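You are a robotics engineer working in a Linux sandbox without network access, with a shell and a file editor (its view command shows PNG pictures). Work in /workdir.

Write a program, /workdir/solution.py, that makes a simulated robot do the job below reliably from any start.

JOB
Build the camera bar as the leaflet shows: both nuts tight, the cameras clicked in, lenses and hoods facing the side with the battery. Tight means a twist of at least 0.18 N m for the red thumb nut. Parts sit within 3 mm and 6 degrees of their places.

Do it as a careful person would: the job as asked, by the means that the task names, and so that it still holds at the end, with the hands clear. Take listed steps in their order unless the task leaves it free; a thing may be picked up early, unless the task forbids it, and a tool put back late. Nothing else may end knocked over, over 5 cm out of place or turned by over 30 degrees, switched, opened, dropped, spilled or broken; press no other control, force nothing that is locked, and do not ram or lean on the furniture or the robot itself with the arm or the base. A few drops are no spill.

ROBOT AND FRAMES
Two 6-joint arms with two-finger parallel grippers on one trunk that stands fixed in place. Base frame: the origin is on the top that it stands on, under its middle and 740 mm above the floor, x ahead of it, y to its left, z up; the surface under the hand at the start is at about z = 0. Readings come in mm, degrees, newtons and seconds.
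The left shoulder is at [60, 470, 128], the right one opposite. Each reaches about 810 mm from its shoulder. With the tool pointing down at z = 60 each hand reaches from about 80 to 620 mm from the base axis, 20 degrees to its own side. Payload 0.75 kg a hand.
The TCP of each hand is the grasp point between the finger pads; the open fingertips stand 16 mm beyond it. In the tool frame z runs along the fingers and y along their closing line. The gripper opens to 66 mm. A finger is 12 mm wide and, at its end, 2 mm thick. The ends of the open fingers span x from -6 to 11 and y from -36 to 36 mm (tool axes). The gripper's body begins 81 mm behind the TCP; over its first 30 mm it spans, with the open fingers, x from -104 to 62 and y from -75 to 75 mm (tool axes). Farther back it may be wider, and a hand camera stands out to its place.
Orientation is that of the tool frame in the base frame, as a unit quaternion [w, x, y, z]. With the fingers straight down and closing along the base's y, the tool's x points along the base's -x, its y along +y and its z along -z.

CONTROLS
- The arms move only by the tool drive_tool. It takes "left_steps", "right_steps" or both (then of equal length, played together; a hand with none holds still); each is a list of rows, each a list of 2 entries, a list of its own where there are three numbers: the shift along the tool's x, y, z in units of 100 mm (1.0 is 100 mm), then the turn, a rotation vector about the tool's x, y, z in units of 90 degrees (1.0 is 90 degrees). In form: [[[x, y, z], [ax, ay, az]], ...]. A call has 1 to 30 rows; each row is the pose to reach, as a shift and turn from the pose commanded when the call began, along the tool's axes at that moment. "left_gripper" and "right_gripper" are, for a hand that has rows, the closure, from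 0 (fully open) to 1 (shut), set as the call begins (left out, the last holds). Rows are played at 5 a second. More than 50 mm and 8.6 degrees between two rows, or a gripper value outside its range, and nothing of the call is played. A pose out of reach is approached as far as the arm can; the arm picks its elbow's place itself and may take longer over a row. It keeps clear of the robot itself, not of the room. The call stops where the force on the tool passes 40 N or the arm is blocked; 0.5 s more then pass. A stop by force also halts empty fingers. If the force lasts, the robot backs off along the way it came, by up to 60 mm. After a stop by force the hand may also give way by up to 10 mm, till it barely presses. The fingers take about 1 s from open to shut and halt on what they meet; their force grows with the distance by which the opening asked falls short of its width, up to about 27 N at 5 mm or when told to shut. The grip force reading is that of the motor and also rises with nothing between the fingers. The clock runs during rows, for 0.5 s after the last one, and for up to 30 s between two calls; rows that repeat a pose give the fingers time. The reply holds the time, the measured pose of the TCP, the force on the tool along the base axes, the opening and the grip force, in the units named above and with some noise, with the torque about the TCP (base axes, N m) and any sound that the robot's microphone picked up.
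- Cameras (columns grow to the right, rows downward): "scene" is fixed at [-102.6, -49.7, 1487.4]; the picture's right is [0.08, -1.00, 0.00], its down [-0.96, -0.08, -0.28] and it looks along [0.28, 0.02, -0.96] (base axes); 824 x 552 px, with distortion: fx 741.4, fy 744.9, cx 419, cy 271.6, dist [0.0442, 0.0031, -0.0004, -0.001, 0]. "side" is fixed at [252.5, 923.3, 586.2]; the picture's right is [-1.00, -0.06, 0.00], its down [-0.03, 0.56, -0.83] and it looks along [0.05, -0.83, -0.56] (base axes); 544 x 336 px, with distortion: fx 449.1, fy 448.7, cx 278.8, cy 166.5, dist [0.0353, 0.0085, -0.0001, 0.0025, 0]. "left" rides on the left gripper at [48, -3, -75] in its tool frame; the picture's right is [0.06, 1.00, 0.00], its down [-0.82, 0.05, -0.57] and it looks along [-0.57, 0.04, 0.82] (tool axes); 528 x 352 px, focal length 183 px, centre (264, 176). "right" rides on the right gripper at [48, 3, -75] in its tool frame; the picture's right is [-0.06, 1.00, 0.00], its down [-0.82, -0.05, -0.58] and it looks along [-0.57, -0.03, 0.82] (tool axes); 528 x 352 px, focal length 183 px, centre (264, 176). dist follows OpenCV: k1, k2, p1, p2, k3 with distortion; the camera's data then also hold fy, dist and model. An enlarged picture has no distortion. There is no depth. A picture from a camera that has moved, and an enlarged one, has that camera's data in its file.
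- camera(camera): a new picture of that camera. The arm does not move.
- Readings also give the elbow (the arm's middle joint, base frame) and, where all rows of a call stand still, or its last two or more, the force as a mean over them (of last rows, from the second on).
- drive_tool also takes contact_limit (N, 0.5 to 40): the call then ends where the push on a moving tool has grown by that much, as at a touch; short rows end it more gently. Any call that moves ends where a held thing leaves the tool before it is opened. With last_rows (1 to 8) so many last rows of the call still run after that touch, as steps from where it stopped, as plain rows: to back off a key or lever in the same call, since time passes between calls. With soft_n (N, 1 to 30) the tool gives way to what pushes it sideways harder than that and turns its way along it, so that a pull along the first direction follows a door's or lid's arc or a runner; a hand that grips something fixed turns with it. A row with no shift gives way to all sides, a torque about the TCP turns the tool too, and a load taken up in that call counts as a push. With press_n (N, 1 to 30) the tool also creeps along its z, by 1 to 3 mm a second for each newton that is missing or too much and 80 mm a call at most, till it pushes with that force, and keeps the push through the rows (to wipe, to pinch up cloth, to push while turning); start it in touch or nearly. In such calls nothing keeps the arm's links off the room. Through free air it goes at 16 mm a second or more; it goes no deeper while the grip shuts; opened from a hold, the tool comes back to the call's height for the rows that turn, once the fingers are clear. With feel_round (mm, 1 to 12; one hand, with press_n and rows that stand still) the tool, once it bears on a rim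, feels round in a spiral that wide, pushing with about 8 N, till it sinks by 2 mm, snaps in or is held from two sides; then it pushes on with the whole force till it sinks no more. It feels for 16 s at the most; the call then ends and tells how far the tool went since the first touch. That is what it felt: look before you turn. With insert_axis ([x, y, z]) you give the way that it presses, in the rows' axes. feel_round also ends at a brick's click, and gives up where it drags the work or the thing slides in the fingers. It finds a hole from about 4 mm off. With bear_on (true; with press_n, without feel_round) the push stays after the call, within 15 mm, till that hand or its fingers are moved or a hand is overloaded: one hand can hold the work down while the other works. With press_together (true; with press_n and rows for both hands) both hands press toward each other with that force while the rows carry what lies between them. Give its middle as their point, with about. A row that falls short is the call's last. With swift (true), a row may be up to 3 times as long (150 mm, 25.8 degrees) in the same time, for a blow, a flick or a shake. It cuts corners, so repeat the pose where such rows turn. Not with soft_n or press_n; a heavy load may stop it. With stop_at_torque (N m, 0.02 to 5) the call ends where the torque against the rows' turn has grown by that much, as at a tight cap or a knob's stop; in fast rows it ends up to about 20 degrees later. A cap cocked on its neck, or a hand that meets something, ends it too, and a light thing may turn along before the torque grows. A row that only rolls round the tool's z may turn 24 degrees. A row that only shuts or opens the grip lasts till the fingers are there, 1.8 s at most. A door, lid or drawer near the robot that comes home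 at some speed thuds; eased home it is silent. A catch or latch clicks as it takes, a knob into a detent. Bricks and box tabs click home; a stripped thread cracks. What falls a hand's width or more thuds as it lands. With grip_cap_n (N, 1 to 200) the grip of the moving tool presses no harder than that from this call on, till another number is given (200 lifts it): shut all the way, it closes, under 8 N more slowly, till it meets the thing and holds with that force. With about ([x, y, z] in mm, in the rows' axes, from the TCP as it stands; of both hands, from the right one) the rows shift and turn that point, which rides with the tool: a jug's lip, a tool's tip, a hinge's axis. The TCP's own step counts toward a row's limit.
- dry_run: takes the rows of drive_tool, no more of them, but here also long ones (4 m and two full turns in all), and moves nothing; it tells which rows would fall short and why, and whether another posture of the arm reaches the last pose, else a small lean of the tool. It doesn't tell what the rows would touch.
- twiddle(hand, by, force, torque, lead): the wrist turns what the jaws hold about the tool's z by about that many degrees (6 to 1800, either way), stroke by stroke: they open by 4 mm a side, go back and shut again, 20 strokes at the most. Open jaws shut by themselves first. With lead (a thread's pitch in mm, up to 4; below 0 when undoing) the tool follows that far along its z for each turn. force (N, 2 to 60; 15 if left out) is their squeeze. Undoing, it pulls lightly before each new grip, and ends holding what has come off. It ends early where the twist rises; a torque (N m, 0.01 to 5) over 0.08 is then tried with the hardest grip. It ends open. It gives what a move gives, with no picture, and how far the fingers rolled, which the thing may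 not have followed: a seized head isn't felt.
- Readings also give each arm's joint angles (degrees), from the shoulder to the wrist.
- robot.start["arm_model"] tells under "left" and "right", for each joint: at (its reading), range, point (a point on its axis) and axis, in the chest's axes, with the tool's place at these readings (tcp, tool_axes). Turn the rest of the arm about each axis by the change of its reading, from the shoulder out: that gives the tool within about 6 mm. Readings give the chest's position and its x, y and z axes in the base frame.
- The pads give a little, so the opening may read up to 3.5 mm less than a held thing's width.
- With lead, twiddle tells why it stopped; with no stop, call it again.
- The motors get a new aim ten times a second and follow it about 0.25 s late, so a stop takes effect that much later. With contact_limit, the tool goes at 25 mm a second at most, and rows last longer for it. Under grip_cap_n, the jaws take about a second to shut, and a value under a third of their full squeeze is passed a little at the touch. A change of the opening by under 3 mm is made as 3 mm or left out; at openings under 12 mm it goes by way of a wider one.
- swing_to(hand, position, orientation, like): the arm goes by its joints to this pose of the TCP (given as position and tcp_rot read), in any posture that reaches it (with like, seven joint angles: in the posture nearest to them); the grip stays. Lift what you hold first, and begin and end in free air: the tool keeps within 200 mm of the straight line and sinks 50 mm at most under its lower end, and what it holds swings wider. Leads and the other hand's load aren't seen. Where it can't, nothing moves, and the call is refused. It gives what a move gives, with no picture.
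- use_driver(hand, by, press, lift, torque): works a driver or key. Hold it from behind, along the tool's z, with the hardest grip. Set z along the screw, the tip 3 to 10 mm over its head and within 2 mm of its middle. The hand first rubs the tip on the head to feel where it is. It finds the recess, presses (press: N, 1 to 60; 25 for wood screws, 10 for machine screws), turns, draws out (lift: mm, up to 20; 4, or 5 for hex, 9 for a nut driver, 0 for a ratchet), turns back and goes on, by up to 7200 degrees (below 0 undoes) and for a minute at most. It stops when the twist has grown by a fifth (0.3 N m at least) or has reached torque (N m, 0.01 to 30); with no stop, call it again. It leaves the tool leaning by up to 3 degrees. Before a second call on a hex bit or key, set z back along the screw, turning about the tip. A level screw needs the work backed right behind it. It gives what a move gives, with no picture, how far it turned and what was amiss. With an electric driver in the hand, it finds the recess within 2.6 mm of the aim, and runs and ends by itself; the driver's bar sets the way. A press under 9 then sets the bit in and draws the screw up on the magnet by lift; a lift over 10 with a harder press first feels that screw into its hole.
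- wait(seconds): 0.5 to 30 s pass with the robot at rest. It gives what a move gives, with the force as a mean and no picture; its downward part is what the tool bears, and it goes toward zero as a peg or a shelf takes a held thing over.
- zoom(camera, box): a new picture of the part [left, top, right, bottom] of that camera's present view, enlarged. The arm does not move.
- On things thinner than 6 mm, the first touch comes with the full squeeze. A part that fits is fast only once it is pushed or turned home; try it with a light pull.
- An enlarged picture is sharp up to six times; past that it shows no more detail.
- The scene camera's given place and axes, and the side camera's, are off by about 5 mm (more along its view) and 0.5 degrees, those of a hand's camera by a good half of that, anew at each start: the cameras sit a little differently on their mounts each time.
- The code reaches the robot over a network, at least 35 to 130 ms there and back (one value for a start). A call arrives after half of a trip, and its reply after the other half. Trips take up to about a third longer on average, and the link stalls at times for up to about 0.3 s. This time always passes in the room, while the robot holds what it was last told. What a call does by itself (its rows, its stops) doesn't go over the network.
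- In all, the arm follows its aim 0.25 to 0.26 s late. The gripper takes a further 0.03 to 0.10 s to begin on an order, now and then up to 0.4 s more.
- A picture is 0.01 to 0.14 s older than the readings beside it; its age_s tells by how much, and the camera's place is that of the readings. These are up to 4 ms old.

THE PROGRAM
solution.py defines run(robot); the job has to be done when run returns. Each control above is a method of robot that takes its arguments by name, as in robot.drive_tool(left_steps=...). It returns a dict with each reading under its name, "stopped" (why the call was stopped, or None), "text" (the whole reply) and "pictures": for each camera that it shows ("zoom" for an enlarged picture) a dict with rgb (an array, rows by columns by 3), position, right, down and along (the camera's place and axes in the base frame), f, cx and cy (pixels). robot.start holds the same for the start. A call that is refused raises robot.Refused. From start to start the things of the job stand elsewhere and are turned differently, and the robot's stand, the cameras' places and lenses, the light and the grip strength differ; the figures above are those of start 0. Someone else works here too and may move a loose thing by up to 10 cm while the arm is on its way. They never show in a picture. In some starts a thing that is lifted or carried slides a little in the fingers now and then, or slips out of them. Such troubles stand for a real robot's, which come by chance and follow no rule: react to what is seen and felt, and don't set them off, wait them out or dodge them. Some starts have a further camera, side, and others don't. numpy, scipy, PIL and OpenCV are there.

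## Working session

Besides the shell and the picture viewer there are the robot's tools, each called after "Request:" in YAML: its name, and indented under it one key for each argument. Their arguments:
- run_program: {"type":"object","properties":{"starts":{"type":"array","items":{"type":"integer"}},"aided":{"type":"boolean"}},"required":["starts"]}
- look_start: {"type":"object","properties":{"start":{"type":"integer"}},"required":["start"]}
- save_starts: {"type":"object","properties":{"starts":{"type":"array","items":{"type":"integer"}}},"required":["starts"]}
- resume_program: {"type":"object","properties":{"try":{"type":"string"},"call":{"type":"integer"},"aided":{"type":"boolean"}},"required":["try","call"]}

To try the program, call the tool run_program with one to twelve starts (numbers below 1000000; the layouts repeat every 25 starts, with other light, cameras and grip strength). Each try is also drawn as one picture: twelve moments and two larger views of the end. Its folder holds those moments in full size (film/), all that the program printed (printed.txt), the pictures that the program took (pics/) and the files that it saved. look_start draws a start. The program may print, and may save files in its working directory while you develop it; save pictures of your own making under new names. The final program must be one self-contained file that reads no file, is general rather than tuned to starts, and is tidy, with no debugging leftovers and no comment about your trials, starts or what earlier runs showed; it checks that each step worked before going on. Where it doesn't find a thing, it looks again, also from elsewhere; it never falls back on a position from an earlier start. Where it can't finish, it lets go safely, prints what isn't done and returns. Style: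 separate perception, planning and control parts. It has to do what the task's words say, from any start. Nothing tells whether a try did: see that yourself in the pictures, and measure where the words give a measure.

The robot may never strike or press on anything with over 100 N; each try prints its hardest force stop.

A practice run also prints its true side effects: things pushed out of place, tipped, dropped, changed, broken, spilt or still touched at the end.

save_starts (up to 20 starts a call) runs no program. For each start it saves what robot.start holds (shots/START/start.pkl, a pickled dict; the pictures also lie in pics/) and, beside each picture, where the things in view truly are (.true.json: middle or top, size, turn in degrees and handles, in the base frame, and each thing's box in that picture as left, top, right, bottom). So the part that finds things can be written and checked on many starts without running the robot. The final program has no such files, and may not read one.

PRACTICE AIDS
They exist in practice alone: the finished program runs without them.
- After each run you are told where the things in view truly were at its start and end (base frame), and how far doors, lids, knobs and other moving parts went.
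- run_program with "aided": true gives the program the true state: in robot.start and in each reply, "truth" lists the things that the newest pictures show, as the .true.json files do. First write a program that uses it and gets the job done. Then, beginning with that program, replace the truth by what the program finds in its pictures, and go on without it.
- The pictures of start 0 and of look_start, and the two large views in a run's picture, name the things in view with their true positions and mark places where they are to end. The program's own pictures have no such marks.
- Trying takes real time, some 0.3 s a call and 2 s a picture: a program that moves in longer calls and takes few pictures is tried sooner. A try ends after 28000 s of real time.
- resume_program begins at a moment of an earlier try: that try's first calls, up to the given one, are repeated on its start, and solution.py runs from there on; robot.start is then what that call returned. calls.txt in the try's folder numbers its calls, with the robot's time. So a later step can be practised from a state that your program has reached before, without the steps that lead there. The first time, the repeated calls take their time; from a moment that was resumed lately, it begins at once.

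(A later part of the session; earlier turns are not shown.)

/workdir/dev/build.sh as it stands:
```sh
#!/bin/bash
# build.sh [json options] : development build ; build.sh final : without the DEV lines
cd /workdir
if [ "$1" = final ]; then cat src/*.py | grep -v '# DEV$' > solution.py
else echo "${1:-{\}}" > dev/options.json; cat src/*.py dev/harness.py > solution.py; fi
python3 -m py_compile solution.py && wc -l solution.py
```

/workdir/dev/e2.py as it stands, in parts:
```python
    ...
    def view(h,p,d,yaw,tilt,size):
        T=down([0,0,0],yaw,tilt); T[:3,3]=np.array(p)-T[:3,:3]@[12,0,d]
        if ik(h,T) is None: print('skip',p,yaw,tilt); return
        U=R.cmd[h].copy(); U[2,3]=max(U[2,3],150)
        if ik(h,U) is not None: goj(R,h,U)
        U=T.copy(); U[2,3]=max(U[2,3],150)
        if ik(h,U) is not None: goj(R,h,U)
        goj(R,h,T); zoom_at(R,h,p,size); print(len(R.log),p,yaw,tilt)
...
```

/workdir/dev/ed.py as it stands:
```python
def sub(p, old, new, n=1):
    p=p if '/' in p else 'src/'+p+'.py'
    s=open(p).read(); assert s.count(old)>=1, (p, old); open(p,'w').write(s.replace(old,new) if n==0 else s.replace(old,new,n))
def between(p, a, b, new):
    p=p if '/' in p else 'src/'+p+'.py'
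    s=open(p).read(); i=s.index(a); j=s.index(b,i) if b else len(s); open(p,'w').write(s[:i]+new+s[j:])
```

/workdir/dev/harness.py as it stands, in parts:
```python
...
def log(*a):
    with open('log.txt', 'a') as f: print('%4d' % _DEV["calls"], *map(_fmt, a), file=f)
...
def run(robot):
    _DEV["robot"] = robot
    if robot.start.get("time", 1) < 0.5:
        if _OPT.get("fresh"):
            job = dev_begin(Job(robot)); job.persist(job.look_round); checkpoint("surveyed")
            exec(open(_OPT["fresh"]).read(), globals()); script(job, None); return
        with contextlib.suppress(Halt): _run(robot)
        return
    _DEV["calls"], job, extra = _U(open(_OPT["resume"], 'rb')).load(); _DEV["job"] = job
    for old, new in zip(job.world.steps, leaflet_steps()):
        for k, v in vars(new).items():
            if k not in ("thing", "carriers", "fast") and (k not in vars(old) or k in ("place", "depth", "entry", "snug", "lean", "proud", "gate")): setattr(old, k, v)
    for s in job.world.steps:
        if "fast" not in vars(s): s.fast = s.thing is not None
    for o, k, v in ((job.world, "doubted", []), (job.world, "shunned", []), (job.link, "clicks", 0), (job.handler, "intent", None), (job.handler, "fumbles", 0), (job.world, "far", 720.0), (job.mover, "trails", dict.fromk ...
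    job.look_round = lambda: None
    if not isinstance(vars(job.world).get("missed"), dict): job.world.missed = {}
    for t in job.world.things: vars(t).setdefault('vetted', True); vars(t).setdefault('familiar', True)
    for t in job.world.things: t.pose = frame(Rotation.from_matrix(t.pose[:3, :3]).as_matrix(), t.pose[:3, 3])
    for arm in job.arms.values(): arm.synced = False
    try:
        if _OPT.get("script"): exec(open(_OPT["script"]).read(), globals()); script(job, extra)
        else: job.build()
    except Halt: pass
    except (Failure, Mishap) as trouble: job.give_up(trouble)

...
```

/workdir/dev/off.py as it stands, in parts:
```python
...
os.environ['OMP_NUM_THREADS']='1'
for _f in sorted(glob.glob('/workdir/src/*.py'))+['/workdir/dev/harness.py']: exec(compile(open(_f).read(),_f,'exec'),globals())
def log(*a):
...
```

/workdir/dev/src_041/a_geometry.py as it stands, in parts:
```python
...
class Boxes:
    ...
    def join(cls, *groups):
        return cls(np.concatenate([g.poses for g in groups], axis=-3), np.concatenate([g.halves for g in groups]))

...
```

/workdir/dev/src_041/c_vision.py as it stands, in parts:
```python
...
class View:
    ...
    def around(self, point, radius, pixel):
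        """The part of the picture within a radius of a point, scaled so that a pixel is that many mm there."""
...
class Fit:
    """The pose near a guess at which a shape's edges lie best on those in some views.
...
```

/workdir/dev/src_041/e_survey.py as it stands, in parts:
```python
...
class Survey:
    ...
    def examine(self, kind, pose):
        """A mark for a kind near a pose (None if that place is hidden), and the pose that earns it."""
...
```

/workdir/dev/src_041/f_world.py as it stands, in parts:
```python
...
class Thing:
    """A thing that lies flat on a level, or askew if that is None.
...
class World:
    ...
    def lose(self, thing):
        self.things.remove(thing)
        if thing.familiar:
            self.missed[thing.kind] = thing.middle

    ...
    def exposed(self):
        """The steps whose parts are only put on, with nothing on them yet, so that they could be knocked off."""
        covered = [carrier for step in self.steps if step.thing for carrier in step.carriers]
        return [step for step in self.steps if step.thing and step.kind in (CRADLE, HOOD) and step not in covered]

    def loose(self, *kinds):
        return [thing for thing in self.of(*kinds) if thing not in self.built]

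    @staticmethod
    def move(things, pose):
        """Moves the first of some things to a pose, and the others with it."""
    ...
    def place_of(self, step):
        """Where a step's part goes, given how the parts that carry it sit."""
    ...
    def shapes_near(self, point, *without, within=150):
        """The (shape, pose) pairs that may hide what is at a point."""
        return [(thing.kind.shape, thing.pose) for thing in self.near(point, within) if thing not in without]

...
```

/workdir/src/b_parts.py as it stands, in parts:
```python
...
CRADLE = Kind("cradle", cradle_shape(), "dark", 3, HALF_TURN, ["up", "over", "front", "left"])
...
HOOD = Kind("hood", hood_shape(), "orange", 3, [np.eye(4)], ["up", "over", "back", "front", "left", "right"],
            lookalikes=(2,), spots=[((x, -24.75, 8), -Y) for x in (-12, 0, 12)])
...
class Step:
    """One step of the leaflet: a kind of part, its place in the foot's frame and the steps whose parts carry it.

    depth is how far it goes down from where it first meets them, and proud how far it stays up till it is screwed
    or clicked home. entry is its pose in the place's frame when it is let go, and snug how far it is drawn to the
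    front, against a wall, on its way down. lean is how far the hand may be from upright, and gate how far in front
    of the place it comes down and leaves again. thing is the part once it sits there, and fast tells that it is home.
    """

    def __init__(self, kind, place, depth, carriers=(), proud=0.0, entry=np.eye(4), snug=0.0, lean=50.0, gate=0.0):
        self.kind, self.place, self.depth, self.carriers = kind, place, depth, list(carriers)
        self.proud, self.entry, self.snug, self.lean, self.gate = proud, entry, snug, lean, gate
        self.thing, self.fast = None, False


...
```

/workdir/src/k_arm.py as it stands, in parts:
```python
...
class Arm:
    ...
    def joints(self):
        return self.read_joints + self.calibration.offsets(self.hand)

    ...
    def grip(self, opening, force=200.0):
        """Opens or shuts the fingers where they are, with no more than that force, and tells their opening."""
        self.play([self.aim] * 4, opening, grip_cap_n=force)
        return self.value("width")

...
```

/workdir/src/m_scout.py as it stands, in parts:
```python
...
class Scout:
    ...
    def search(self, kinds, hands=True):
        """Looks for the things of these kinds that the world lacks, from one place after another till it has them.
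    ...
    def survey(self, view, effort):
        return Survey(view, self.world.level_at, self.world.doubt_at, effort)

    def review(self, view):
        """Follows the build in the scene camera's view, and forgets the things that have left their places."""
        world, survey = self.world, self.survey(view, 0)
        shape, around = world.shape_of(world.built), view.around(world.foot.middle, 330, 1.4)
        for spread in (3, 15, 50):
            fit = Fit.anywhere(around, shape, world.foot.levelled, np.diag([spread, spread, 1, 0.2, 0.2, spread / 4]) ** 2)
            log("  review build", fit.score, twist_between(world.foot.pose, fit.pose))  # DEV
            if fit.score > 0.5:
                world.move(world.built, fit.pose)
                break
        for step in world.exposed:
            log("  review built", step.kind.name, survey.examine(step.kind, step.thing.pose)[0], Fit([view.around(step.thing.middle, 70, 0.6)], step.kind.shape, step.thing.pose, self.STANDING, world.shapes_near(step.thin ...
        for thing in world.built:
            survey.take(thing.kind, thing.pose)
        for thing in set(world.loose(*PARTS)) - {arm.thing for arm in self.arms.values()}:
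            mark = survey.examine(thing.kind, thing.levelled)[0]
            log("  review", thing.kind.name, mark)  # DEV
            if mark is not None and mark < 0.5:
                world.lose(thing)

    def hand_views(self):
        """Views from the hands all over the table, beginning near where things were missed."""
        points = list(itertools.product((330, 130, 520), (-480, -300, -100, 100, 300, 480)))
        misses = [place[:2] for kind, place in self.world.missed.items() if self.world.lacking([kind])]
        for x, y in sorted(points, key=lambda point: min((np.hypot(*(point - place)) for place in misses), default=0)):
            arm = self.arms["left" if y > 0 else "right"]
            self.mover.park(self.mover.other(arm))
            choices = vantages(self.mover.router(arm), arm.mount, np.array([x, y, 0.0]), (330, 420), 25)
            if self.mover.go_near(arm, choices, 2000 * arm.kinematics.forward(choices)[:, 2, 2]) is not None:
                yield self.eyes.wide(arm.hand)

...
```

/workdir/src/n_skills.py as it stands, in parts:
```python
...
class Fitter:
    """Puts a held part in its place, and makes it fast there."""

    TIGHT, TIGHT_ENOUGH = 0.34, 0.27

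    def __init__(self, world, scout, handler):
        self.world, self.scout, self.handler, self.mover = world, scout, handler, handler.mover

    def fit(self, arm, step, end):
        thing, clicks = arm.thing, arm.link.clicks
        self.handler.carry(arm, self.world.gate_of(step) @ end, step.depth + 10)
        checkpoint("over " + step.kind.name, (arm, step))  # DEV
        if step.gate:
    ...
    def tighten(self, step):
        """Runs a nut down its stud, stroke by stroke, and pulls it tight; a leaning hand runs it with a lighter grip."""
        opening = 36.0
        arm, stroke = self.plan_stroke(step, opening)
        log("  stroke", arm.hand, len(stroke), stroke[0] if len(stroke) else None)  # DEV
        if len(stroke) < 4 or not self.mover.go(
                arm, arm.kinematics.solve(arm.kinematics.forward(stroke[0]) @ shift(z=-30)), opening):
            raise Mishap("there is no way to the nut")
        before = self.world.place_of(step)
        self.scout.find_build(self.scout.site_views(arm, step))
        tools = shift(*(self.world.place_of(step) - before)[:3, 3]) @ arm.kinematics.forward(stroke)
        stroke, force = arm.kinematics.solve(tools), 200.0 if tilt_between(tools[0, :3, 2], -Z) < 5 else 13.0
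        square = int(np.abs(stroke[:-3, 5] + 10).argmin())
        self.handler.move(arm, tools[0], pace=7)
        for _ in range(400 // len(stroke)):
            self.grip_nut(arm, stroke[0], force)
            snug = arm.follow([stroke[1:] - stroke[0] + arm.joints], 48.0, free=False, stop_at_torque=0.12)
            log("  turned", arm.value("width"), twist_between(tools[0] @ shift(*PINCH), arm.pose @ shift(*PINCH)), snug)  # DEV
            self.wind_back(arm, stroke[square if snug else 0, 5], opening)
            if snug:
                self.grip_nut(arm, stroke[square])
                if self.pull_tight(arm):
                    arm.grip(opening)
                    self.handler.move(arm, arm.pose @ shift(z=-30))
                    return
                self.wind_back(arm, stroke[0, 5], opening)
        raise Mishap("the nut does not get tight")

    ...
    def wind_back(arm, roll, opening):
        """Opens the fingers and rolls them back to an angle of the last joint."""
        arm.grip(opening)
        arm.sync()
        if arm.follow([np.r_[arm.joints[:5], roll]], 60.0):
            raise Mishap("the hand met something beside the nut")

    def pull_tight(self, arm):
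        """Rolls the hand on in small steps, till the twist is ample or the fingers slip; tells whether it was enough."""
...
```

```bash
cd /workdir && grep -A1 "^65[2-8] " runs/041_start26/replies.txt | grep -v "^--" | sed 's/|/\n/g' | grep "drive_tool\|swing\|time:\|right_width\|left_width\|_finger_force\|heard" | tr '\n' ' ' | sed 's/ \(65[0-9]\) /\n\1 /g' | cut -c1-250; n=$(grep -n "^ *658 MISHAP" runs/041_start26/log.txt | cut -d: -f1); sed -n "$((n-32)),$((n+45))p" runs/041_start26/log.txt | grep "stroke\|turned\|seat\|twists\|MISH\|check" | cut -c1-150
```

```text
652 drive_tool {'stop_at_torque': 0.12}      time: 1197.6   left_width: 23.4   left_finger_force: 12.4   right_width: 65.9   right_finger_force: 0.2 
653 drive_tool {'grip_cap_n': 200.0, 'left_gripper': 0.4545454545454546}      time: 1199.6   left_width: 35.5   left_finger_force: 0.1   right_width: 65.9   right_finger_force: 0.0 
654 drive_tool {}      time: 1206.2   left_width: 35.5   left_finger_force: 0.0   right_width: 65.9   right_finger_force: 0.1 
655 drive_tool {}      time: 1210.2   left_width: 35.5   left_finger_force: 0.1   right_width: 65.9   right_finger_force: 0.0 
656 drive_tool {}      time: 1212.0   left_width: 35.5   left_finger_force: 0.1   right_width: 65.9   right_finger_force: 0.0 
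657 drive_tool {}      time: 1212.8   left_width: 35.5   left_finger_force: 0.1   right_width: 65.9   right_finger_force: 0.0 
658 drive_tool {'grip_cap_n': 13.0, 'left_gripper': 1.0}      time: 1219.0   left_width: 29.2   left_finger_force: 12.0   right_width: 65.9   right_finger_force: 0.1  
 583   turned 22.60 [-1.11 0.7 -1.34 5.78 -11.23 -127.68] stopped in row 19 (left hand): the torque grew by the amount asked; the commanded pose is no
 607   twists [0 0.05 0.08 0.03 0.05 0.06 0.15 0.16 0.17 0.13 0.14 0.14 0.15 0.19 0.19 0.19 0.32]
 614   turned 23.40 [1.11 -0.82 0.29 -1.69 3.96 40.26] None
 622   turned 23.40 [0.47 0.63 -0.77 -1.24 3.7 39.96] None
 632   turned 23.80 [-0.26 0.2 0.96 -1.45 3.85 39.64] None
 642   turned 23.40 [0.27 0.82 -1.96 -1.81 3.52 39.87] None
 652   turned 23.40 [0.79 -0.3 1.49 -1.96 3.72 40.04] None
 658 MISHAP the fingers did not shut on the nut 
 675 == checkpoint nut sim 1232 s, real 1366 s, cpu 94 s
 675   stroke right 33 [59.52 31.66 59.72 -0.03 88.77 -160]
 688   turned 23.40 [0.89 0.21 -1.59 -0.13 -0.05 40.34] None
 697   turned 23.00 [1.3 -1.37 -0.88 -0.34 -0.38 -97.8] stopped in row 15 (right hand): the torque grew by the amount asked; the commanded pose is now
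 712   twists [0 0.17 0.21 0.23 0.29 0.32 0.35 0.31 0.38]
 714 == checkpoint cradle sim 1310 s, real 1447 s, cpu 95 s
```

```bash
cd /workdir && cat > /tmp/p.py <<'E'
import re,glob,numpy as np,collections,sys
F=sorted(sum([glob.glob(p+'/log.txt') for p in sys.argv[1:]],[]))
for f in F:
    out=[];cur=''
    for l in open(f):
        if 'checkpoint over nut' in l and cur: out.append(cur); cur=''
        m=re.search(r'stroke (\w+) (\d+) \[(.*?)\]',l)
        if m:
            q=np.array(m.group(3).split(),float); cur+=f" {m.group(1)[0]}{m.group(2)}/lean{abs(180-q[1]-q[2]-q[4]):.0f}:"
        m=re.search(r'turned (\S+) \[(.*?)\] (\w+)',l)
        if m: cur+='.' if m.group(3)=='None' else 'S'
        m=re.search(r'twists \[(.*?)\]',l)
        if m:
            v=np.array(m.group(1).split(),float); cur+=f"({len(v)-1},{v[-2:].mean():.2f})"
    if cur: out.append(cur)
    print(f[5:-8],' |'.join(out))
E
python3 /tmp/p.py 'runs/041*' 'runs/039*' 'runs/034*'
```

```text
034_start1  l33/lean0:......S(15,0.34) | l33/lean6:......S(9,0.36)
034_start10  l33/lean0:......S(5,0.36) | r33/lean0:......S(12,0.36)
034_start11  l33/lean2:......S(10,0.36) | r33/lean0:......S(5,0.35)
034_start12  l33/lean0:......S(6,0.35) | r33/lean0:......S(10,0.35)
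034_start2 
034_start25  l33/lean0:.......S(16,0.06)S(16,0.34) | r33/lean12:S(16,0.07)S(16,0.14)....S(16,0.09)S(16,0.13).S(11,0.42)
034_start31  l33/lean0:.......S(7,0.36) | l33/lean0:......S(8,0.34)
034_start4 
034_start8  r33/lean0:......S(4,0.34) | l33/lean0:......S(14,0.36)
034_start9  l33/lean0:......S(15,0.34) | l33/lean0:......S(9,0.36)
039_start11  l33/lean2:......S(12,0.35)
039_start2  l33/lean2:.......S(10,0.35) | r33/lean0:......S(13,0.36)
039_start25  l33/lean0:.......S(12,0.34) | l33/lean12:S(16,0.12)......S(6,0.35)
039_start31  l33/lean0:.......S(12,0.41) | l33/lean0:......S(6,0.38)
039_start33  r33/lean0:......S(13,0.35) | l33/lean0:....S(16,0.05)..S(9,0.34)
039_start35  l33/lean0:......S(7,0.35) | r33/lean0:......S(13,0.34)
039_start37  l33/lean0:......S(5,0.37) | r33/lean0:......S(13,0.38)
039_start4  r33/lean0:......S(8,0.35) | r33/lean0:......S(6,0.36)
039_start8  r33/lean0:......S(13,0.39) | l33/lean0:...S(16,0.04)...S(3,0.35)
039_start9  l33/lean0:......S(5,0.35) | l33/lean0:......S(5,0.35)
041_start11  l33/lean2:......S(8,0.35) | r33/lean0:.......S(9,0.36)
041_start26  l33/lean0:S(16,0.04)......S(8,0.36) | l33/lean6:S(16,0.26)..... r33/lean0:.S(8,0.34)
041_start28  r33/lean0:......S(6,0.35) | r33/lean0:......S(15,0.37)
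041_start30  l33/lean3:.......S(11,0.35) | r33/lean0:......S(10,0.35)
041_start31  l33/lean0:......S(4,0.35) | l33/lean0:......S(10,0.36)
041_start32  l33/lean0:......S(4,0.36) | r33/lean0:......S(10,0.36)
041_start35  l33/lean0:......S(7,0.38) | r33/lean0:......S(10,0.36)
041_start50  l33/lean0:......S(6,0.34) | l33/lean12:.......S(16,0.29)S(5,0.36)
041_start59  l33/lean0:......S(6,0.35) | l33/lean0:......S(4,0.35)
041_start9  l33/lean0:......S(10,0.37) | l33/lean0:......S(6,0.38)
```

```bash
cd /workdir && cat > /tmp/e.py <<'E'
exec(open('dev/ed.py').read())
sub('b_parts', '''    of the place it comes down and leaves again. thing is the part once it sits there, and fast tells that it is home.
''', '''    of the place it comes down and leaves again. thing is the part once it sits there, turns how far it has been
    screwed on, and fast tells that it is home.
''')
sub('b_parts', "        self.thing, self.fast = None, False\n", "        self.thing, self.turns, self.fast = None, 0.0, False\n")
sub('n_skills', '''        """Runs a nut down its stud, stroke by stroke, and pulls it tight; a leaning hand runs it with a lighter grip."""''',
'''        """Runs a nut down its stud, stroke by stroke, and pulls it tight; a leaning hand runs it with a lighter grip.

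        A twist that comes long before the nut can be down is only taken for a bind, unless it comes again and again.
        """''')
sub('n_skills', '''        for _ in range(400 // len(stroke)):''', '''        for _ in range(500 // len(stroke)):''')
sub('n_skills', '''            self.wind_back(arm, stroke[square if snug else 0, 5], opening)
''', '''            step.turns += (arm.joints[5] - stroke[0, 5]) / 360 + 0.3 * bool(snug)
            self.wind_back(arm, stroke[square if snug else 0, 5], opening)
''')
sub('n_skills', "if self.pull_tight(arm):", "if self.pull_tight(arm) and step.turns > 0.8 * step.proud / self.PITCH:")
sub('n_skills', "    TIGHT, TIGHT_ENOUGH = 0.34, 0.27\n", "    PITCH, TIGHT, TIGHT_ENOUGH = 1.0, 0.34, 0.27\n")
between('m_scout', '        for step in world.exposed:', '        for thing in world.built:\n            survey.take', '''        for step in world.exposed:
            if self.is_gone(survey, step.thing):
                world.lose(step.thing)
                step.thing, step.fast = None, False
        for step in world.steps:  # DEV
            if step.kind in (CRADLE, HOOD) and not step.thing and all(c.thing for c in step.carriers):  # DEV
                log("  absent?", self.is_gone(survey, Thing(step.kind, world.place_of(step), None)))  # DEV
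''')
sub('m_scout', '''    def hand_views(self):''', '''    def is_gone(self, survey, thing):
        """Whether a survey shows neither the colour nor the edges of a part that was built in."""
        mark, others = survey.examine(thing.kind, thing.pose)[0], self.world.shapes_near(thing.middle, thing)
        fit = Fit([survey.view.around(thing.middle, 70, 0.6)], thing.kind.shape, thing.pose, self.STANDING, others)
        log("  review built", thing.kind.name, mark, fit.score)  # DEV
        return mark is not None and mark < 0.6 and fit.score < 0.55

    def hand_views(self):''')
sub('dev/harness.py', '''        if "fast" not in vars(s): s.fast = s.thing is not None''', '''        if "fast" not in vars(s): s.fast = s.thing is not None
        vars(s).setdefault("turns", 0.0)''')
E
python3 /tmp/e.py; sed -n '/^class Survey/,/def find/p' src/e_survey.py | head -50
```

```text
class Survey:
    """Finds things in one view by their outlines and colours; the wooden top tells what is grey in its light.

    With effort 0 it expects them to lie as usual, with 1 in any way and also on the foot, with 2 askew as well.
    level_at tells what a thing would lie on at a point, and doubt_at what to take off a kind's mark there.
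    """

    WOOD, DAYLIGHT = np.array([0.15, -0.44, 0.0]), np.array([-0.6, 0.8])
    ABOVE = View({"rgb": np.zeros((400, 400, 3)), "f": 1e4, "cx": 200, "cy": 200,
                  "right": X, "down": -Y, "along": -Z, "position": (0, 0, 1e4)})

    def __init__(self, view, level_at, doubt_at, effort=0):
        self.view, self.level_at, self.doubt_at, self.effort = copy.copy(view), level_at, doubt_at, effort
        self.plain, self.free, self.taken, self.marks = view, view.unblocked(2).astype(np.float32), [], {}
        plan = Plan(view, 10.0, 0.0)
        top = tints(plan.image[plan.known])
        top = top[top[:, 2] > 3.0]
        if len(top) < 50:
            raise Mishap("the table is not in view")
        self.grey = np.median(top[top[:, 1] < np.percentile(top[:, 1], 35)], axis=0) - self.WOOD

    def take(self, kind, pose):
        """Leaves what this thing covers out of further searches."""
        if any(other is kind and at is pose for other, at in self.taken):
            return
        self.taken.append((kind, pose))
        if kind is not TRAY:
            self.view.blockers = self.view.blockers + [(kind.shape, pose)]
        if kind is not TRAY and not (kind is FOOT and self.effort):
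            self.free[self.view.silhouette(kind.shape, pose, 2)] = 0

    def likeness(self, image, kind):
        """How well each pixel has a kind's hue, and its lightness."""
        red, blue, spread, _ = COLOURS[kind.colour]
        tint = tints(image) - self.grey
        off = tint[..., :2] - (red, blue)
        if red == 0:
            off -= np.clip(off @ self.DAYLIGHT, 0, 0.2)[..., None] * self.DAYLIGHT
        hue = np.exp(-0.5 * (off ** 2).sum(axis=-1) / spread ** 2)
        return hue.astype(np.float32), tint[..., 2].astype(np.float32)

    def candidates(self, kind, rest, count):
        """The poses at which the top of a kind that lies in some way suits the view best."""
        lying = kind.rests[rest]
        size = np.abs(lying[:3, :3]) @ kind.size
        outline = Contour(self.ABOVE, kind.shape, lying, spacing=np.clip(size[:2].max() / 10, 4, 14))
        points = apply(lying, outline.points)
        step, height = 2.0 if size.max() < 150 else 3.5, np.median(points[:, 2])
        plan = Plan(self.view, step, height + 2)
        layers = np.pad(EdgeMap(plan.image, 1).layers[:, 1:-1, 1:-1], ((0, 0), (70, 70), (70, 70)))
```

```bash
cd /workdir && cat > /tmp/e.py <<'E'
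exec(open('dev/ed.py').read())
sub('m_scout', "fit = Fit([survey.view.around(thing.middle, 70, 0.6)]", "fit = Fit([survey.plain.around(thing.middle, 70, 0.6)]")
sub('m_scout', '''                world.lose(step.thing)
                step.thing, step.fast = None, False
''', '''                world.reopen(step)
''')
sub('f_world', '''        return [step for step in self.steps if step.thing and step.kind in (CRADLE, HOOD) and step not in covered]
''', '''        return [step for step in self.steps
                if step.thing and (step.kind in (CRADLE, HOOD) or not step.fast) and step not in covered]

    def reopen(self, step):
        self.lose(step.thing)
        step.thing, step.turns, step.fast = None, 0.0, False
''')
E
python3 /tmp/e.py; dev/build.sh '{"pictures":true}'; rm -rf dev/src_045; cp -r src dev/src_045
```

```text
3166 solution.py
```

Request:
run_program:
  starts: [13,14,15,16,17,18]

```text
start 13: the program ran to its end; ended at 2062 s after 1199 calls; force stops 0; side effects: none; picture: runs/045_start13/film.png
truly, at the start (base frame, mm): camera bar foot middle [354.0, -43.0, 20.0], turned -80.0 degrees; upright middle [390.0, 365.0, 67.0], turned -90.0 degrees; upright middle [390.0, 300.0, 67.0], turned -90.0 degrees; camera rail middle [462.0, 265.0, 15.0], turned -90.0 degrees; camera cradle middle [169.0, -169.0, 10.0], turned -84.0 degrees; sun hood middle [307.0, -244.0, 18.0], turned 159.0 degrees; camera cradle middle [332.0, -596.0, 10.0], turned 5.0 degrees; sun hood middle [355.0, -344.0, 18.0], turned 77.0 degrees; camera cradle middle [524.0, -491.0, 10.0], turned 95.0 degrees; sun hood middle [264.0, -437.0, 18.0], turned -7.0 degrees; bar battery middle [67.0, 307.0, 32.0], turned 36.0 degrees; green recorder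 middle [565.0, 338.0, 14.0], turned 133.0 degrees; red thumb nut middle [339.0, 272.0, 12.0], turned 160.0 degrees; red thumb nut middle [338.0, 438.0, 8.0], turned 158.0 degrees; bar camera middle [551.0, -387.0, 14.0], turned 8.0 degrees; bar camera middle [598.0, -304.0, 14.0], turned 174.0 degrees
truly, at the end (base frame, mm): camera bar foot middle [354.0, -43.0, 20.0], turned -80.0 degrees; upright middle [399.0, -92.0, 77.0], turned -82.0 degrees; upright middle [380.0, 18.0, 77.0], turned -171.0 degrees; camera rail middle [389.0, -37.0, 124.0], turned -79.0 degrees; camera cradle middle [369.0, 72.0, 136.0], turned -79.0 degrees; sun hood middle [361.0, 71.0, 189.0], turned -80.0 degrees; camera cradle middle [409.0, -145.0, 136.0], turned 100.0 degrees; sun hood middle [382.0, -38.0, 189.0], turned -81.0 degrees; camera cradle middle [389.0, -37.0, 136.0], turned 100.0 degrees; sun hood middle [402.0, -146.0, 189.0], turned -80.0 degrees; bar battery middle [313.0, 12.0, 46.0], turned 10.0 degrees; green recorder middle [337.0, -106.0, 28.0], turned 100.0 degrees; red thumb nut middle [399.0, -92.0, 133.0], turned 89.0 degrees; red thumb nut middle [380.0, 18.0, 133.0], turned 159.0 degrees; bar camera middle [369.0, 72.0, 168.0], turned -80.0 degrees; bar camera middle [409.0, -145.0, 168.0], turned -80.0 degrees
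Trying again: the fingers did not shut on the nut.

start 14: the program ran to its end; ended at 2086 s after 1211 calls; force stops 0; side effects: none; picture: runs/045_start14/film.png
truly, at the start (base frame, mm): camera bar foot middle [308.0, -45.0, 20.0], turned -89.0 degrees; upright middle [332.0, 364.0, 67.0], turned -91.0 degrees; upright middle [331.0, 299.0, 67.0], turned -91.0 degrees; camera rail middle [403.0, 263.0, 15.0], turned -91.0 degrees; camera cradle middle [283.0, -266.0, 14.0], turned -93.0 degrees; sun hood middle [32.0, 131.0, 14.0], turned -62.0 degrees; camera cradle middle [97.0, -197.0, 10.0], turned 94.0 degrees; sun hood middle [315.0, -345.0, 18.0], turned -90.0 degrees; camera cradle middle [250.0, -444.0, 14.0], turned -23.0 degrees; sun hood middle [350.0, -557.0, 14.0], turned -129.0 degrees; bar battery middle [247.0, 291.0, 36.0], turned -115.0 degrees; green recorder middle [230.0, 195.0, 18.0], turned -91.0 degrees; red thumb nut middle [330.0, 224.0, 12.0], turned -91.0 degrees; red thumb nut middle [432.0, 60.0, 8.0], turned -65.0 degrees; bar camera middle [215.0, -275.0, 18.0], turned -79.0 degrees; bar camera middle [529.0, -334.0, 14.0], turned -59.0 degrees
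truly, at the end (base frame, mm): camera bar foot middle [308.0, -45.0, 20.0], turned -89.0 degrees; upright middle [344.0, -100.0, 77.0], turned 89.0 degrees; upright middle [343.0, 11.0, 77.0], turned -89.0 degrees; camera rail middle [344.0, -44.0, 124.0], turned 91.0 degrees; camera cradle middle [346.0, -154.0, 136.0], turned -89.0 degrees; sun hood middle [335.0, 65.0, 189.0], turned -89.0 degrees; camera cradle middle [342.0, 66.0, 136.0], turned -89.0 degrees; sun hood middle [337.0, -45.0, 189.0], turned -89.0 degrees; camera cradle middle [344.0, -44.0, 136.0], turned 91.0 degrees; sun hood middle [338.0, -155.0, 189.0], turned -89.0 degrees; bar battery middle [276.0, 15.0, 46.0], turned 1.0 degrees; green recorder middle [281.0, -105.0, 28.0], turned -89.0 degrees; red thumb nut middle [343.0, 11.0, 133.0], turned -45.0 degrees; red thumb nut middle [344.0, -100.0, 133.0], turned -116.0 degrees; bar camera middle [342.0, 66.0, 168.0], turned -89.0 degrees; bar camera middle [346.0, -154.0, 168.0], turned -89.0 degrees
Trying again: the camera is not where it was.
Trying again: the right arm was stopped on its way (stopped in row 6 (right hand): the held thing left the tool; the commanded pose is now the measured one).
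Trying again: the hood does not sit right.

start 15: the program ran to its end; ended at 404 s after 288 calls; force stops 0; side effects: none; picture: runs/045_start15/film.png
truly, at the start (base frame, mm): camera bar foot middle [342.0, -72.0, 20.0], turned 25.0 degrees; upright middle [378.0, 366.0, 67.0], turned -87.0 degrees; upright middle [382.0, 301.0, 67.0], turned -87.0 degrees; camera rail middle [455.0, 271.0, 15.0], turned -87.0 degrees; camera cradle middle [365.0, -545.0, 10.0], turned 74.0 degrees; sun hood middle [546.0, -449.0, 14.0], turned -170.0 degrees; camera cradle middle [295.0, -433.0, 14.0], turned -88.0 degrees; sun hood middle [343.0, -335.0, 18.0], turned 126.0 degrees; camera cradle middle [496.0, -527.0, 10.0], turned -90.0 degrees; sun hood middle [447.0, -373.0, 18.0], turned 92.0 degrees; bar battery middle [273.0, 364.0, 36.0], turned 70.0 degrees; green recorder middle [297.0, 266.0, 18.0], turned 170.0 degrees; red thumb nut middle [386.0, 227.0, 12.0], turned -87.0 degrees; red thumb nut middle [472.0, 74.0, 8.0], turned 147.0 degrees; bar camera middle [439.0, -254.0, 18.0], turned 171.0 degrees; bar camera middle [317.0, -248.0, 18.0], turned 80.0 degrees
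truly, at the end (base frame, mm): camera bar foot middle [342.0, -72.0, 20.0], turned 25.0 degrees; upright middle [378.0, -16.0, 77.0], turned -65.0 degrees; upright middle [276.0, -63.0, 77.0], turned -155.0 degrees; camera rail middle [151.0, 29.0, 11.0], turned 78.0 degrees; camera cradle middle [365.0, -545.0, 10.0], turned 74.0 degrees; sun hood middle [546.0, -449.0, 14.0], turned -170.0 degrees; camera cradle middle [295.0, -433.0, 14.0], turned -88.0 degrees; sun hood middle [343.0, -335.0, 18.0], turned 126.0 degrees; camera cradle middle [496.0, -527.0, 10.0], turned -90.0 degrees; sun hood middle [447.0, -373.0, 18.0], turned 92.0 degrees; bar battery middle [273.0, 364.0, 36.0], turned 70.0 degrees; green recorder middle [297.0, 266.0, 18.0], turned 170.0 degrees; red thumb nut middle [386.0, 227.0, 12.0], turned -87.0 degrees; red thumb nut middle [472.0, 74.0, 8.0], turned 147.0 degrees; bar camera middle [439.0, -254.0, 18.0], turned 171.0 degrees; bar camera middle [317.0, -248.0, 18.0], turned 80.0 degrees
Trying again: the right arm was stopped on its way (stopped in row 6 (right hand): the held thing left the tool; the commanded pose is now the measured one).
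Trying again: no rail can be taken as things lie.
Trying again: no rail can be taken as things lie.
Trying again: no rail can be taken as things lie.
Trying again: no rail can be taken as things lie.
Trying again: no rail can be taken as things lie.
Trying again: no rail can be taken as things lie.
Trying again: no rail can be taken as things lie.
Trying again: no rail can be taken as things lie.
Stopped: no try has worked. Not built in: rail, nut, nut, cradle, cradle, cradle, camera, camera, camera, hood, hood, hood, recorder, battery.

start 16: the program ran to its end; ended at 1993 s after 1049 calls; force stops 0; side effects: none; picture: runs/045_start16/film.png
truly, at the start (base frame, mm): camera bar foot middle [323.0, -46.0, 20.0], turned -96.0 degrees; upright middle [390.0, 365.0, 67.0], turned -90.0 degrees; upright middle [390.0, 300.0, 67.0], turned -90.0 degrees; camera rail middle [462.0, 265.0, 15.0], turned -90.0 degrees; camera cradle middle [450.0, -144.0, 10.0], turned -65.0 degrees; sun hood middle [72.0, -169.0, 14.0], turned 78.0 degrees; camera cradle middle [248.0, -319.0, 14.0], turned -92.0 degrees; sun hood middle [344.0, -320.0, 18.0], turned 3.0 degrees; camera cradle middle [56.0, -276.0, 10.0], turned -99.0 degrees; sun hood middle [531.0, -357.0, 14.0], turned -91.0 degrees; bar battery middle [239.0, 460.0, 32.0], turned 96.0 degrees; green recorder middle [290.0, 195.0, 18.0], turned -90.0 degrees; red thumb nut middle [390.0, 225.0, 12.0], turned -90.0 degrees; red thumb nut middle [560.0, 363.0, 8.0], turned 83.0 degrees; bar camera middle [370.0, -262.0, 18.0], turned 78.0 degrees; bar camera middle [434.0, -577.0, 14.0], turned 80.0 degrees
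truly, at the end (base frame, mm): camera bar foot middle [323.0, -46.0, 20.0], turned -96.0 degrees; upright middle [365.0, 6.0, 77.0], turned -7.0 degrees; upright middle [353.0, -106.0, 77.0], turned 172.0 degrees; camera rail middle [360.0, -50.0, 124.0], turned -96.0 degrees; camera cradle middle [370.0, 59.0, 136.0], turned -96.0 degrees; sun hood middle [340.0, -159.0, 189.0], turned -96.0 degrees; camera cradle middle [348.0, -160.0, 136.0], turned 84.0 degrees; sun hood middle [363.0, 59.0, 189.0], turned -96.0 degrees; camera cradle middle [359.0, -50.0, 136.0], turned -96.0 degrees; sun hood middle [352.0, -50.0, 189.0], turned -96.0 degrees; bar battery middle [300.0, 16.0, 46.0], turned -6.0 degrees; green recorder middle [288.0, -103.0, 28.0], turned -96.0 degrees; red thumb nut middle [365.0, 6.0, 133.0], turned 9.0 degrees; red thumb nut middle [353.0, -106.0, 133.0], turned 105.0 degrees; bar camera middle [348.0, -160.0, 168.0], turned -96.0 degrees; bar camera middle [359.0, -50.0, 168.0], turned -96.0 degrees
Trying again: the camera could not be used as it was held.

start 17: the program ran to its end; ended at 2004 s after 1124 calls; force stops 0; side effects: none; picture: runs/045_start17/film.png
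truly, at the start (base frame, mm): camera bar foot middle [354.0, 11.0, 20.0], turned -93.0 degrees; upright middle [374.0, 440.0, 67.0], turned -86.0 degrees; upright middle [378.0, 375.0, 67.0], turned -86.0 degrees; camera rail middle [453.0, 345.0, 15.0], turned -86.0 degrees; camera cradle middle [476.0, 4.0, 10.0], turned 64.0 degrees; sun hood middle [435.0, -394.0, 18.0], turned -98.0 degrees; camera cradle middle [304.0, -396.0, 14.0], turned -37.0 degrees; sun hood middle [365.0, -295.0, 18.0], turned -90.0 degrees; camera cradle middle [328.0, -487.0, 10.0], turned -11.0 degrees; sun hood middle [201.0, -21.0, 14.0], turned 13.0 degrees; bar battery middle [310.0, 399.0, 36.0], turned -160.0 degrees; green recorder middle [262.0, 270.0, 18.0], turned 108.0 degrees; red thumb nut middle [382.0, 332.0, 12.0], turned 102.0 degrees; red thumb nut middle [246.0, 132.0, 8.0], turned -172.0 degrees; bar camera middle [413.0, -206.0, 18.0], turned -163.0 degrees; bar camera middle [508.0, -498.0, 14.0], turned -92.0 degrees
truly, at the end (base frame, mm): camera bar foot middle [354.0, 11.0, 20.0], turned -93.0 degrees; upright middle [387.0, -46.0, 77.0], turned 176.0 degrees; upright middle [393.0, 65.0, 77.0], turned 176.0 degrees; camera rail middle [391.0, 9.0, 124.0], turned 87.0 degrees; camera cradle middle [391.0, 9.0, 136.0], turned 87.0 degrees; sun hood middle [383.0, 10.0, 189.0], turned -93.0 degrees; camera cradle middle [386.0, -101.0, 136.0], turned 88.0 degrees; sun hood middle [378.0, -100.0, 189.0], turned -92.0 degrees; camera cradle middle [395.0, 119.0, 136.0], turned -93.0 degrees; sun hood middle [388.0, 120.0, 189.0], turned -93.0 degrees; bar battery middle [326.0, 73.0, 46.0], turned -3.0 degrees; green recorder middle [323.0, -47.0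, 28.0], turned 87.0 degrees; red thumb nut middle [387.0, -46.0, 133.0], turned -127.0 degrees; red thumb nut middle [393.0, 65.0, 133.0], turned -147.0 degrees; bar camera middle [391.0, 9.0, 168.0], turned -93.0 degrees; bar camera middle [386.0, -101.0, 168.0], turned -92.0 degrees
Trying again: the right arm was stopped on its way (stopped in row 7 (right hand): the held thing left the tool; the commanded pose is now the measured one).

start 18: the program ran to its end; ended at 1853 s after 988 calls; force stops 0; side effects: none; picture: runs/045_start18/film.png
truly, at the start (base frame, mm): camera bar foot middle [295.0, 0.0, 20.0], turned -164.0 degrees; upright middle [390.0, 365.0, 67.0], turned -90.0 degrees; upright middle [390.0, 300.0, 67.0], turned -90.0 degrees; camera rail middle [462.0, 265.0, 15.0], turned -90.0 degrees; camera cradle middle [37.0, -310.0, 10.0], turned 85.0 degrees; sun hood middle [394.0, -252.0, 18.0], turned -3.0 degrees; camera cradle middle [551.0, -316.0, 10.0], turned -102.0 degrees; sun hood middle [345.0, -370.0, 18.0], turned 12.0 degrees; camera cradle middle [453.0, -352.0, 14.0], turned 39.0 degrees; sun hood middle [215.0, -548.0, 14.0], turned 27.0 degrees; bar battery middle [48.0, 219.0, 32.0], turned 151.0 degrees; green recorder middle [303.0, 217.0, 18.0], turned -172.0 degrees; red thumb nut middle [328.0, 316.0, 12.0], turned -96.0 degrees; red thumb nut middle [515.0, 312.0, 8.0], turned -158.0 degrees; bar camera middle [238.0, -153.0, 14.0], turned -61.0 degrees; bar camera middle [353.0, -582.0, 14.0], turned 69.0 degrees
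truly, at the end (base frame, mm): camera bar foot middle [295.0, 0.0, 20.0], turned -164.0 degrees; upright middle [359.0, -19.0, 77.0], turned 105.0 degrees; upright middle [252.0, -50.0, 77.0], turned 14.0 degrees; camera rail middle [306.0, -35.0, 124.0], turned -163.0 degrees; camera cradle middle [201.0, -66.0, 136.0], turned 16.0 degrees; sun hood middle [408.0, 4.0, 189.0], turned -164.0 degrees; camera cradle middle [411.0, -3.0, 136.0], turned -163.0 degrees; sun hood middle [304.0, -27.0, 189.0], turned -164.0 degrees; camera cradle middle [306.0, -35.0, 136.0], turned -164.0 degrees; sun hood middle [198.0, -59.0, 189.0], turned -164.0 degrees; bar battery middle [344.0, 45.0, 46.0], turned -74.0 degrees; green recorder middle [230.0, 11.0, 28.0], turned 16.0 degrees; red thumb nut middle [359.0, -19.0, 133.0], turned -137.0 degrees; red thumb nut middle [252.0, -50.0, 133.0], turned -66.0 degrees; bar camera middle [201.0, -66.0, 168.0], turned -164.0 degrees; bar camera middle [306.0, -35.0, 168.0], turned -164.0 degrees
Trying again: the camera is not where it was.
```

```bash
cd /workdir && n=$(grep -n "checkpoint rail" runs/045_start15/log.txt | head -1 | cut -d: -f1); sed -n "$n,\$p" runs/045_start15/log.txt | grep -v "settle\|lenses\|review\|neighbour\|refine" | head -50 | cut -c1-170; ls runs/045_start15/state | sort -n | tr '\n' ' '; ls runs/045_start15/film
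```

```text
 166 == checkpoint rail sim 256 s, real 266 s, cpu 30 s
 166   plan rail [455.15 269.93 14.52] left cost 3.0 relay tilt 0/0 end [130 40 0] w 36
 166   travel left [-27 20 88 -0 73 -120] 3
 170   inspect rail 0.73 148.68 [0.41 0.69 0.81 -0.04 0.08 0.41]
 170   plan rail [455.57 270.63 15.31] left cost 3.1 relay tilt 0/0 end [130 40 0] w 36
 173   inspect rail 0.76 148.06 [-0.04 0.04 1.18 0.43 0.16 -0.03]
 176   grip 35.70 36.00 [0.02 0.06 -0.36 -0.11 -0.12 -0.3]
 179   held 0.80 130.99 [-0.05 -0.51 0.41 -0.28 0.66 -0.05]
 179   travel left [-80 22 95 -1 62 10] 4
 184   held 0.84 131.53 [-0.27 0.07 0.55 0.08 -0.17 -0.03]
 188   drawn back 0 [-0.54 -1.54 1.32 -0.43 0.41 0.07]
 190   inspect rail 0.84 147.58 [0.23 -0.27 0.62 0.1 0.03 -0]
 190   plan rail [130.05 41.62 11.12] right cost 0.0 last tilt 0/0 end [328 -41 114] w 36
 190   travel left [-8 -5 35 0 30 0] 2
 193   travel right [82 35 62 -0 83 -7] 2
 198   inspect rail 0.85 149.28 [-0.41 -0.26 0.1 -0.05 0.08 0.02]
 198   plan rail [129.65 41.37 10.6] right cost 0.1 last tilt 0/0 end [328 -41 114] w 36
 201   inspect rail 0.85 146.80 [-0.11 0.05 0.19 -0.03 0.03 0.01]
 205   grip 35.70 36.00 [-1.36 -1.16 -1.85 -0.53 0.21 -0.17]
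 208   held 0.86 135.06 [0.53 0.17 0.15 0.04 -0.79 0.09]
 208   travel right [58 32 54 1 94 33] 3
 210     ! drive_tool stopped in row 6 (right hand): the held thing left the tool; the commanded pose is now the measured one []
 210 MISHAP the right arm was stopped on its way (stopped in row 6 (right hand): the held thing left the tool; the commanded pose is now the measured one) 
 214   travel right [8 -5 35 0 30 0] 2
 225   found rail 1.03 [155.75 30.05 12.22] [0 -0 -1]
 225 == checkpoint rail sim 345 s, real 359 s, cpu 43 s
 225   plan rail [155.75 30.05 12.22] None
 225 MISHAP no rail can be taken as things lie 
 234 == checkpoint rail sim 345 s, real 379 s, cpu 49 s
 234   plan rail [155.75 30.05 12.22] None
 234 MISHAP no rail can be taken as things lie 
 243 == checkpoint rail sim 345 s, real 394 s, cpu 55 s
 243   plan rail [155.75 30.05 12.22] None
 243 MISHAP no rail can be taken as things lie 
 252 == checkpoint rail sim 345 s, real 410 s, cpu 61 s
 252   plan rail [155.75 30.05 12.22] None
 252 MISHAP no rail can be taken as things lie 
 261 == checkpoint rail sim 345 s, real 426 s, cpu 67 s
 261   plan rail [155.75 30.05 12.22] None
 261 MISHAP no rail can be taken as things lie 
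 270 == checkpoint rail sim 345 s, real 444 s, cpu 74 s
 270   plan rail [155.75 30.05 12.22] None
 270 MISHAP no rail can be taken as things lie 
 279 == checkpoint rail sim 345 s, real 462 s, cpu 80 s
 279   plan rail [155.75 30.05 12.22] None
 279 MISHAP no rail can be taken as things lie 
 288 == checkpoint rail sim 345 s, real 480 s, cpu 87 s
 288   plan rail [155.75 30.05 12.22] None
 288 MISHAP no rail can be taken as things lie 
 288 NOT DONE no try has worked Traceback (most recent call last):
104.pkl 119.pkl 134.pkl 149.pkl 166.pkl 225.pkl 234.pkl 243.pkl 252.pkl 261.pkl 270.pkl 279.pkl 288.pkl 00_0s.png
01_24s.png
02_44s.png
03_72s.png
04_97s.png
05_117s.png
06_152s.png
07_183s.png
08_231s.png
09_288s.png
10_339s.png
11_404s.png
```

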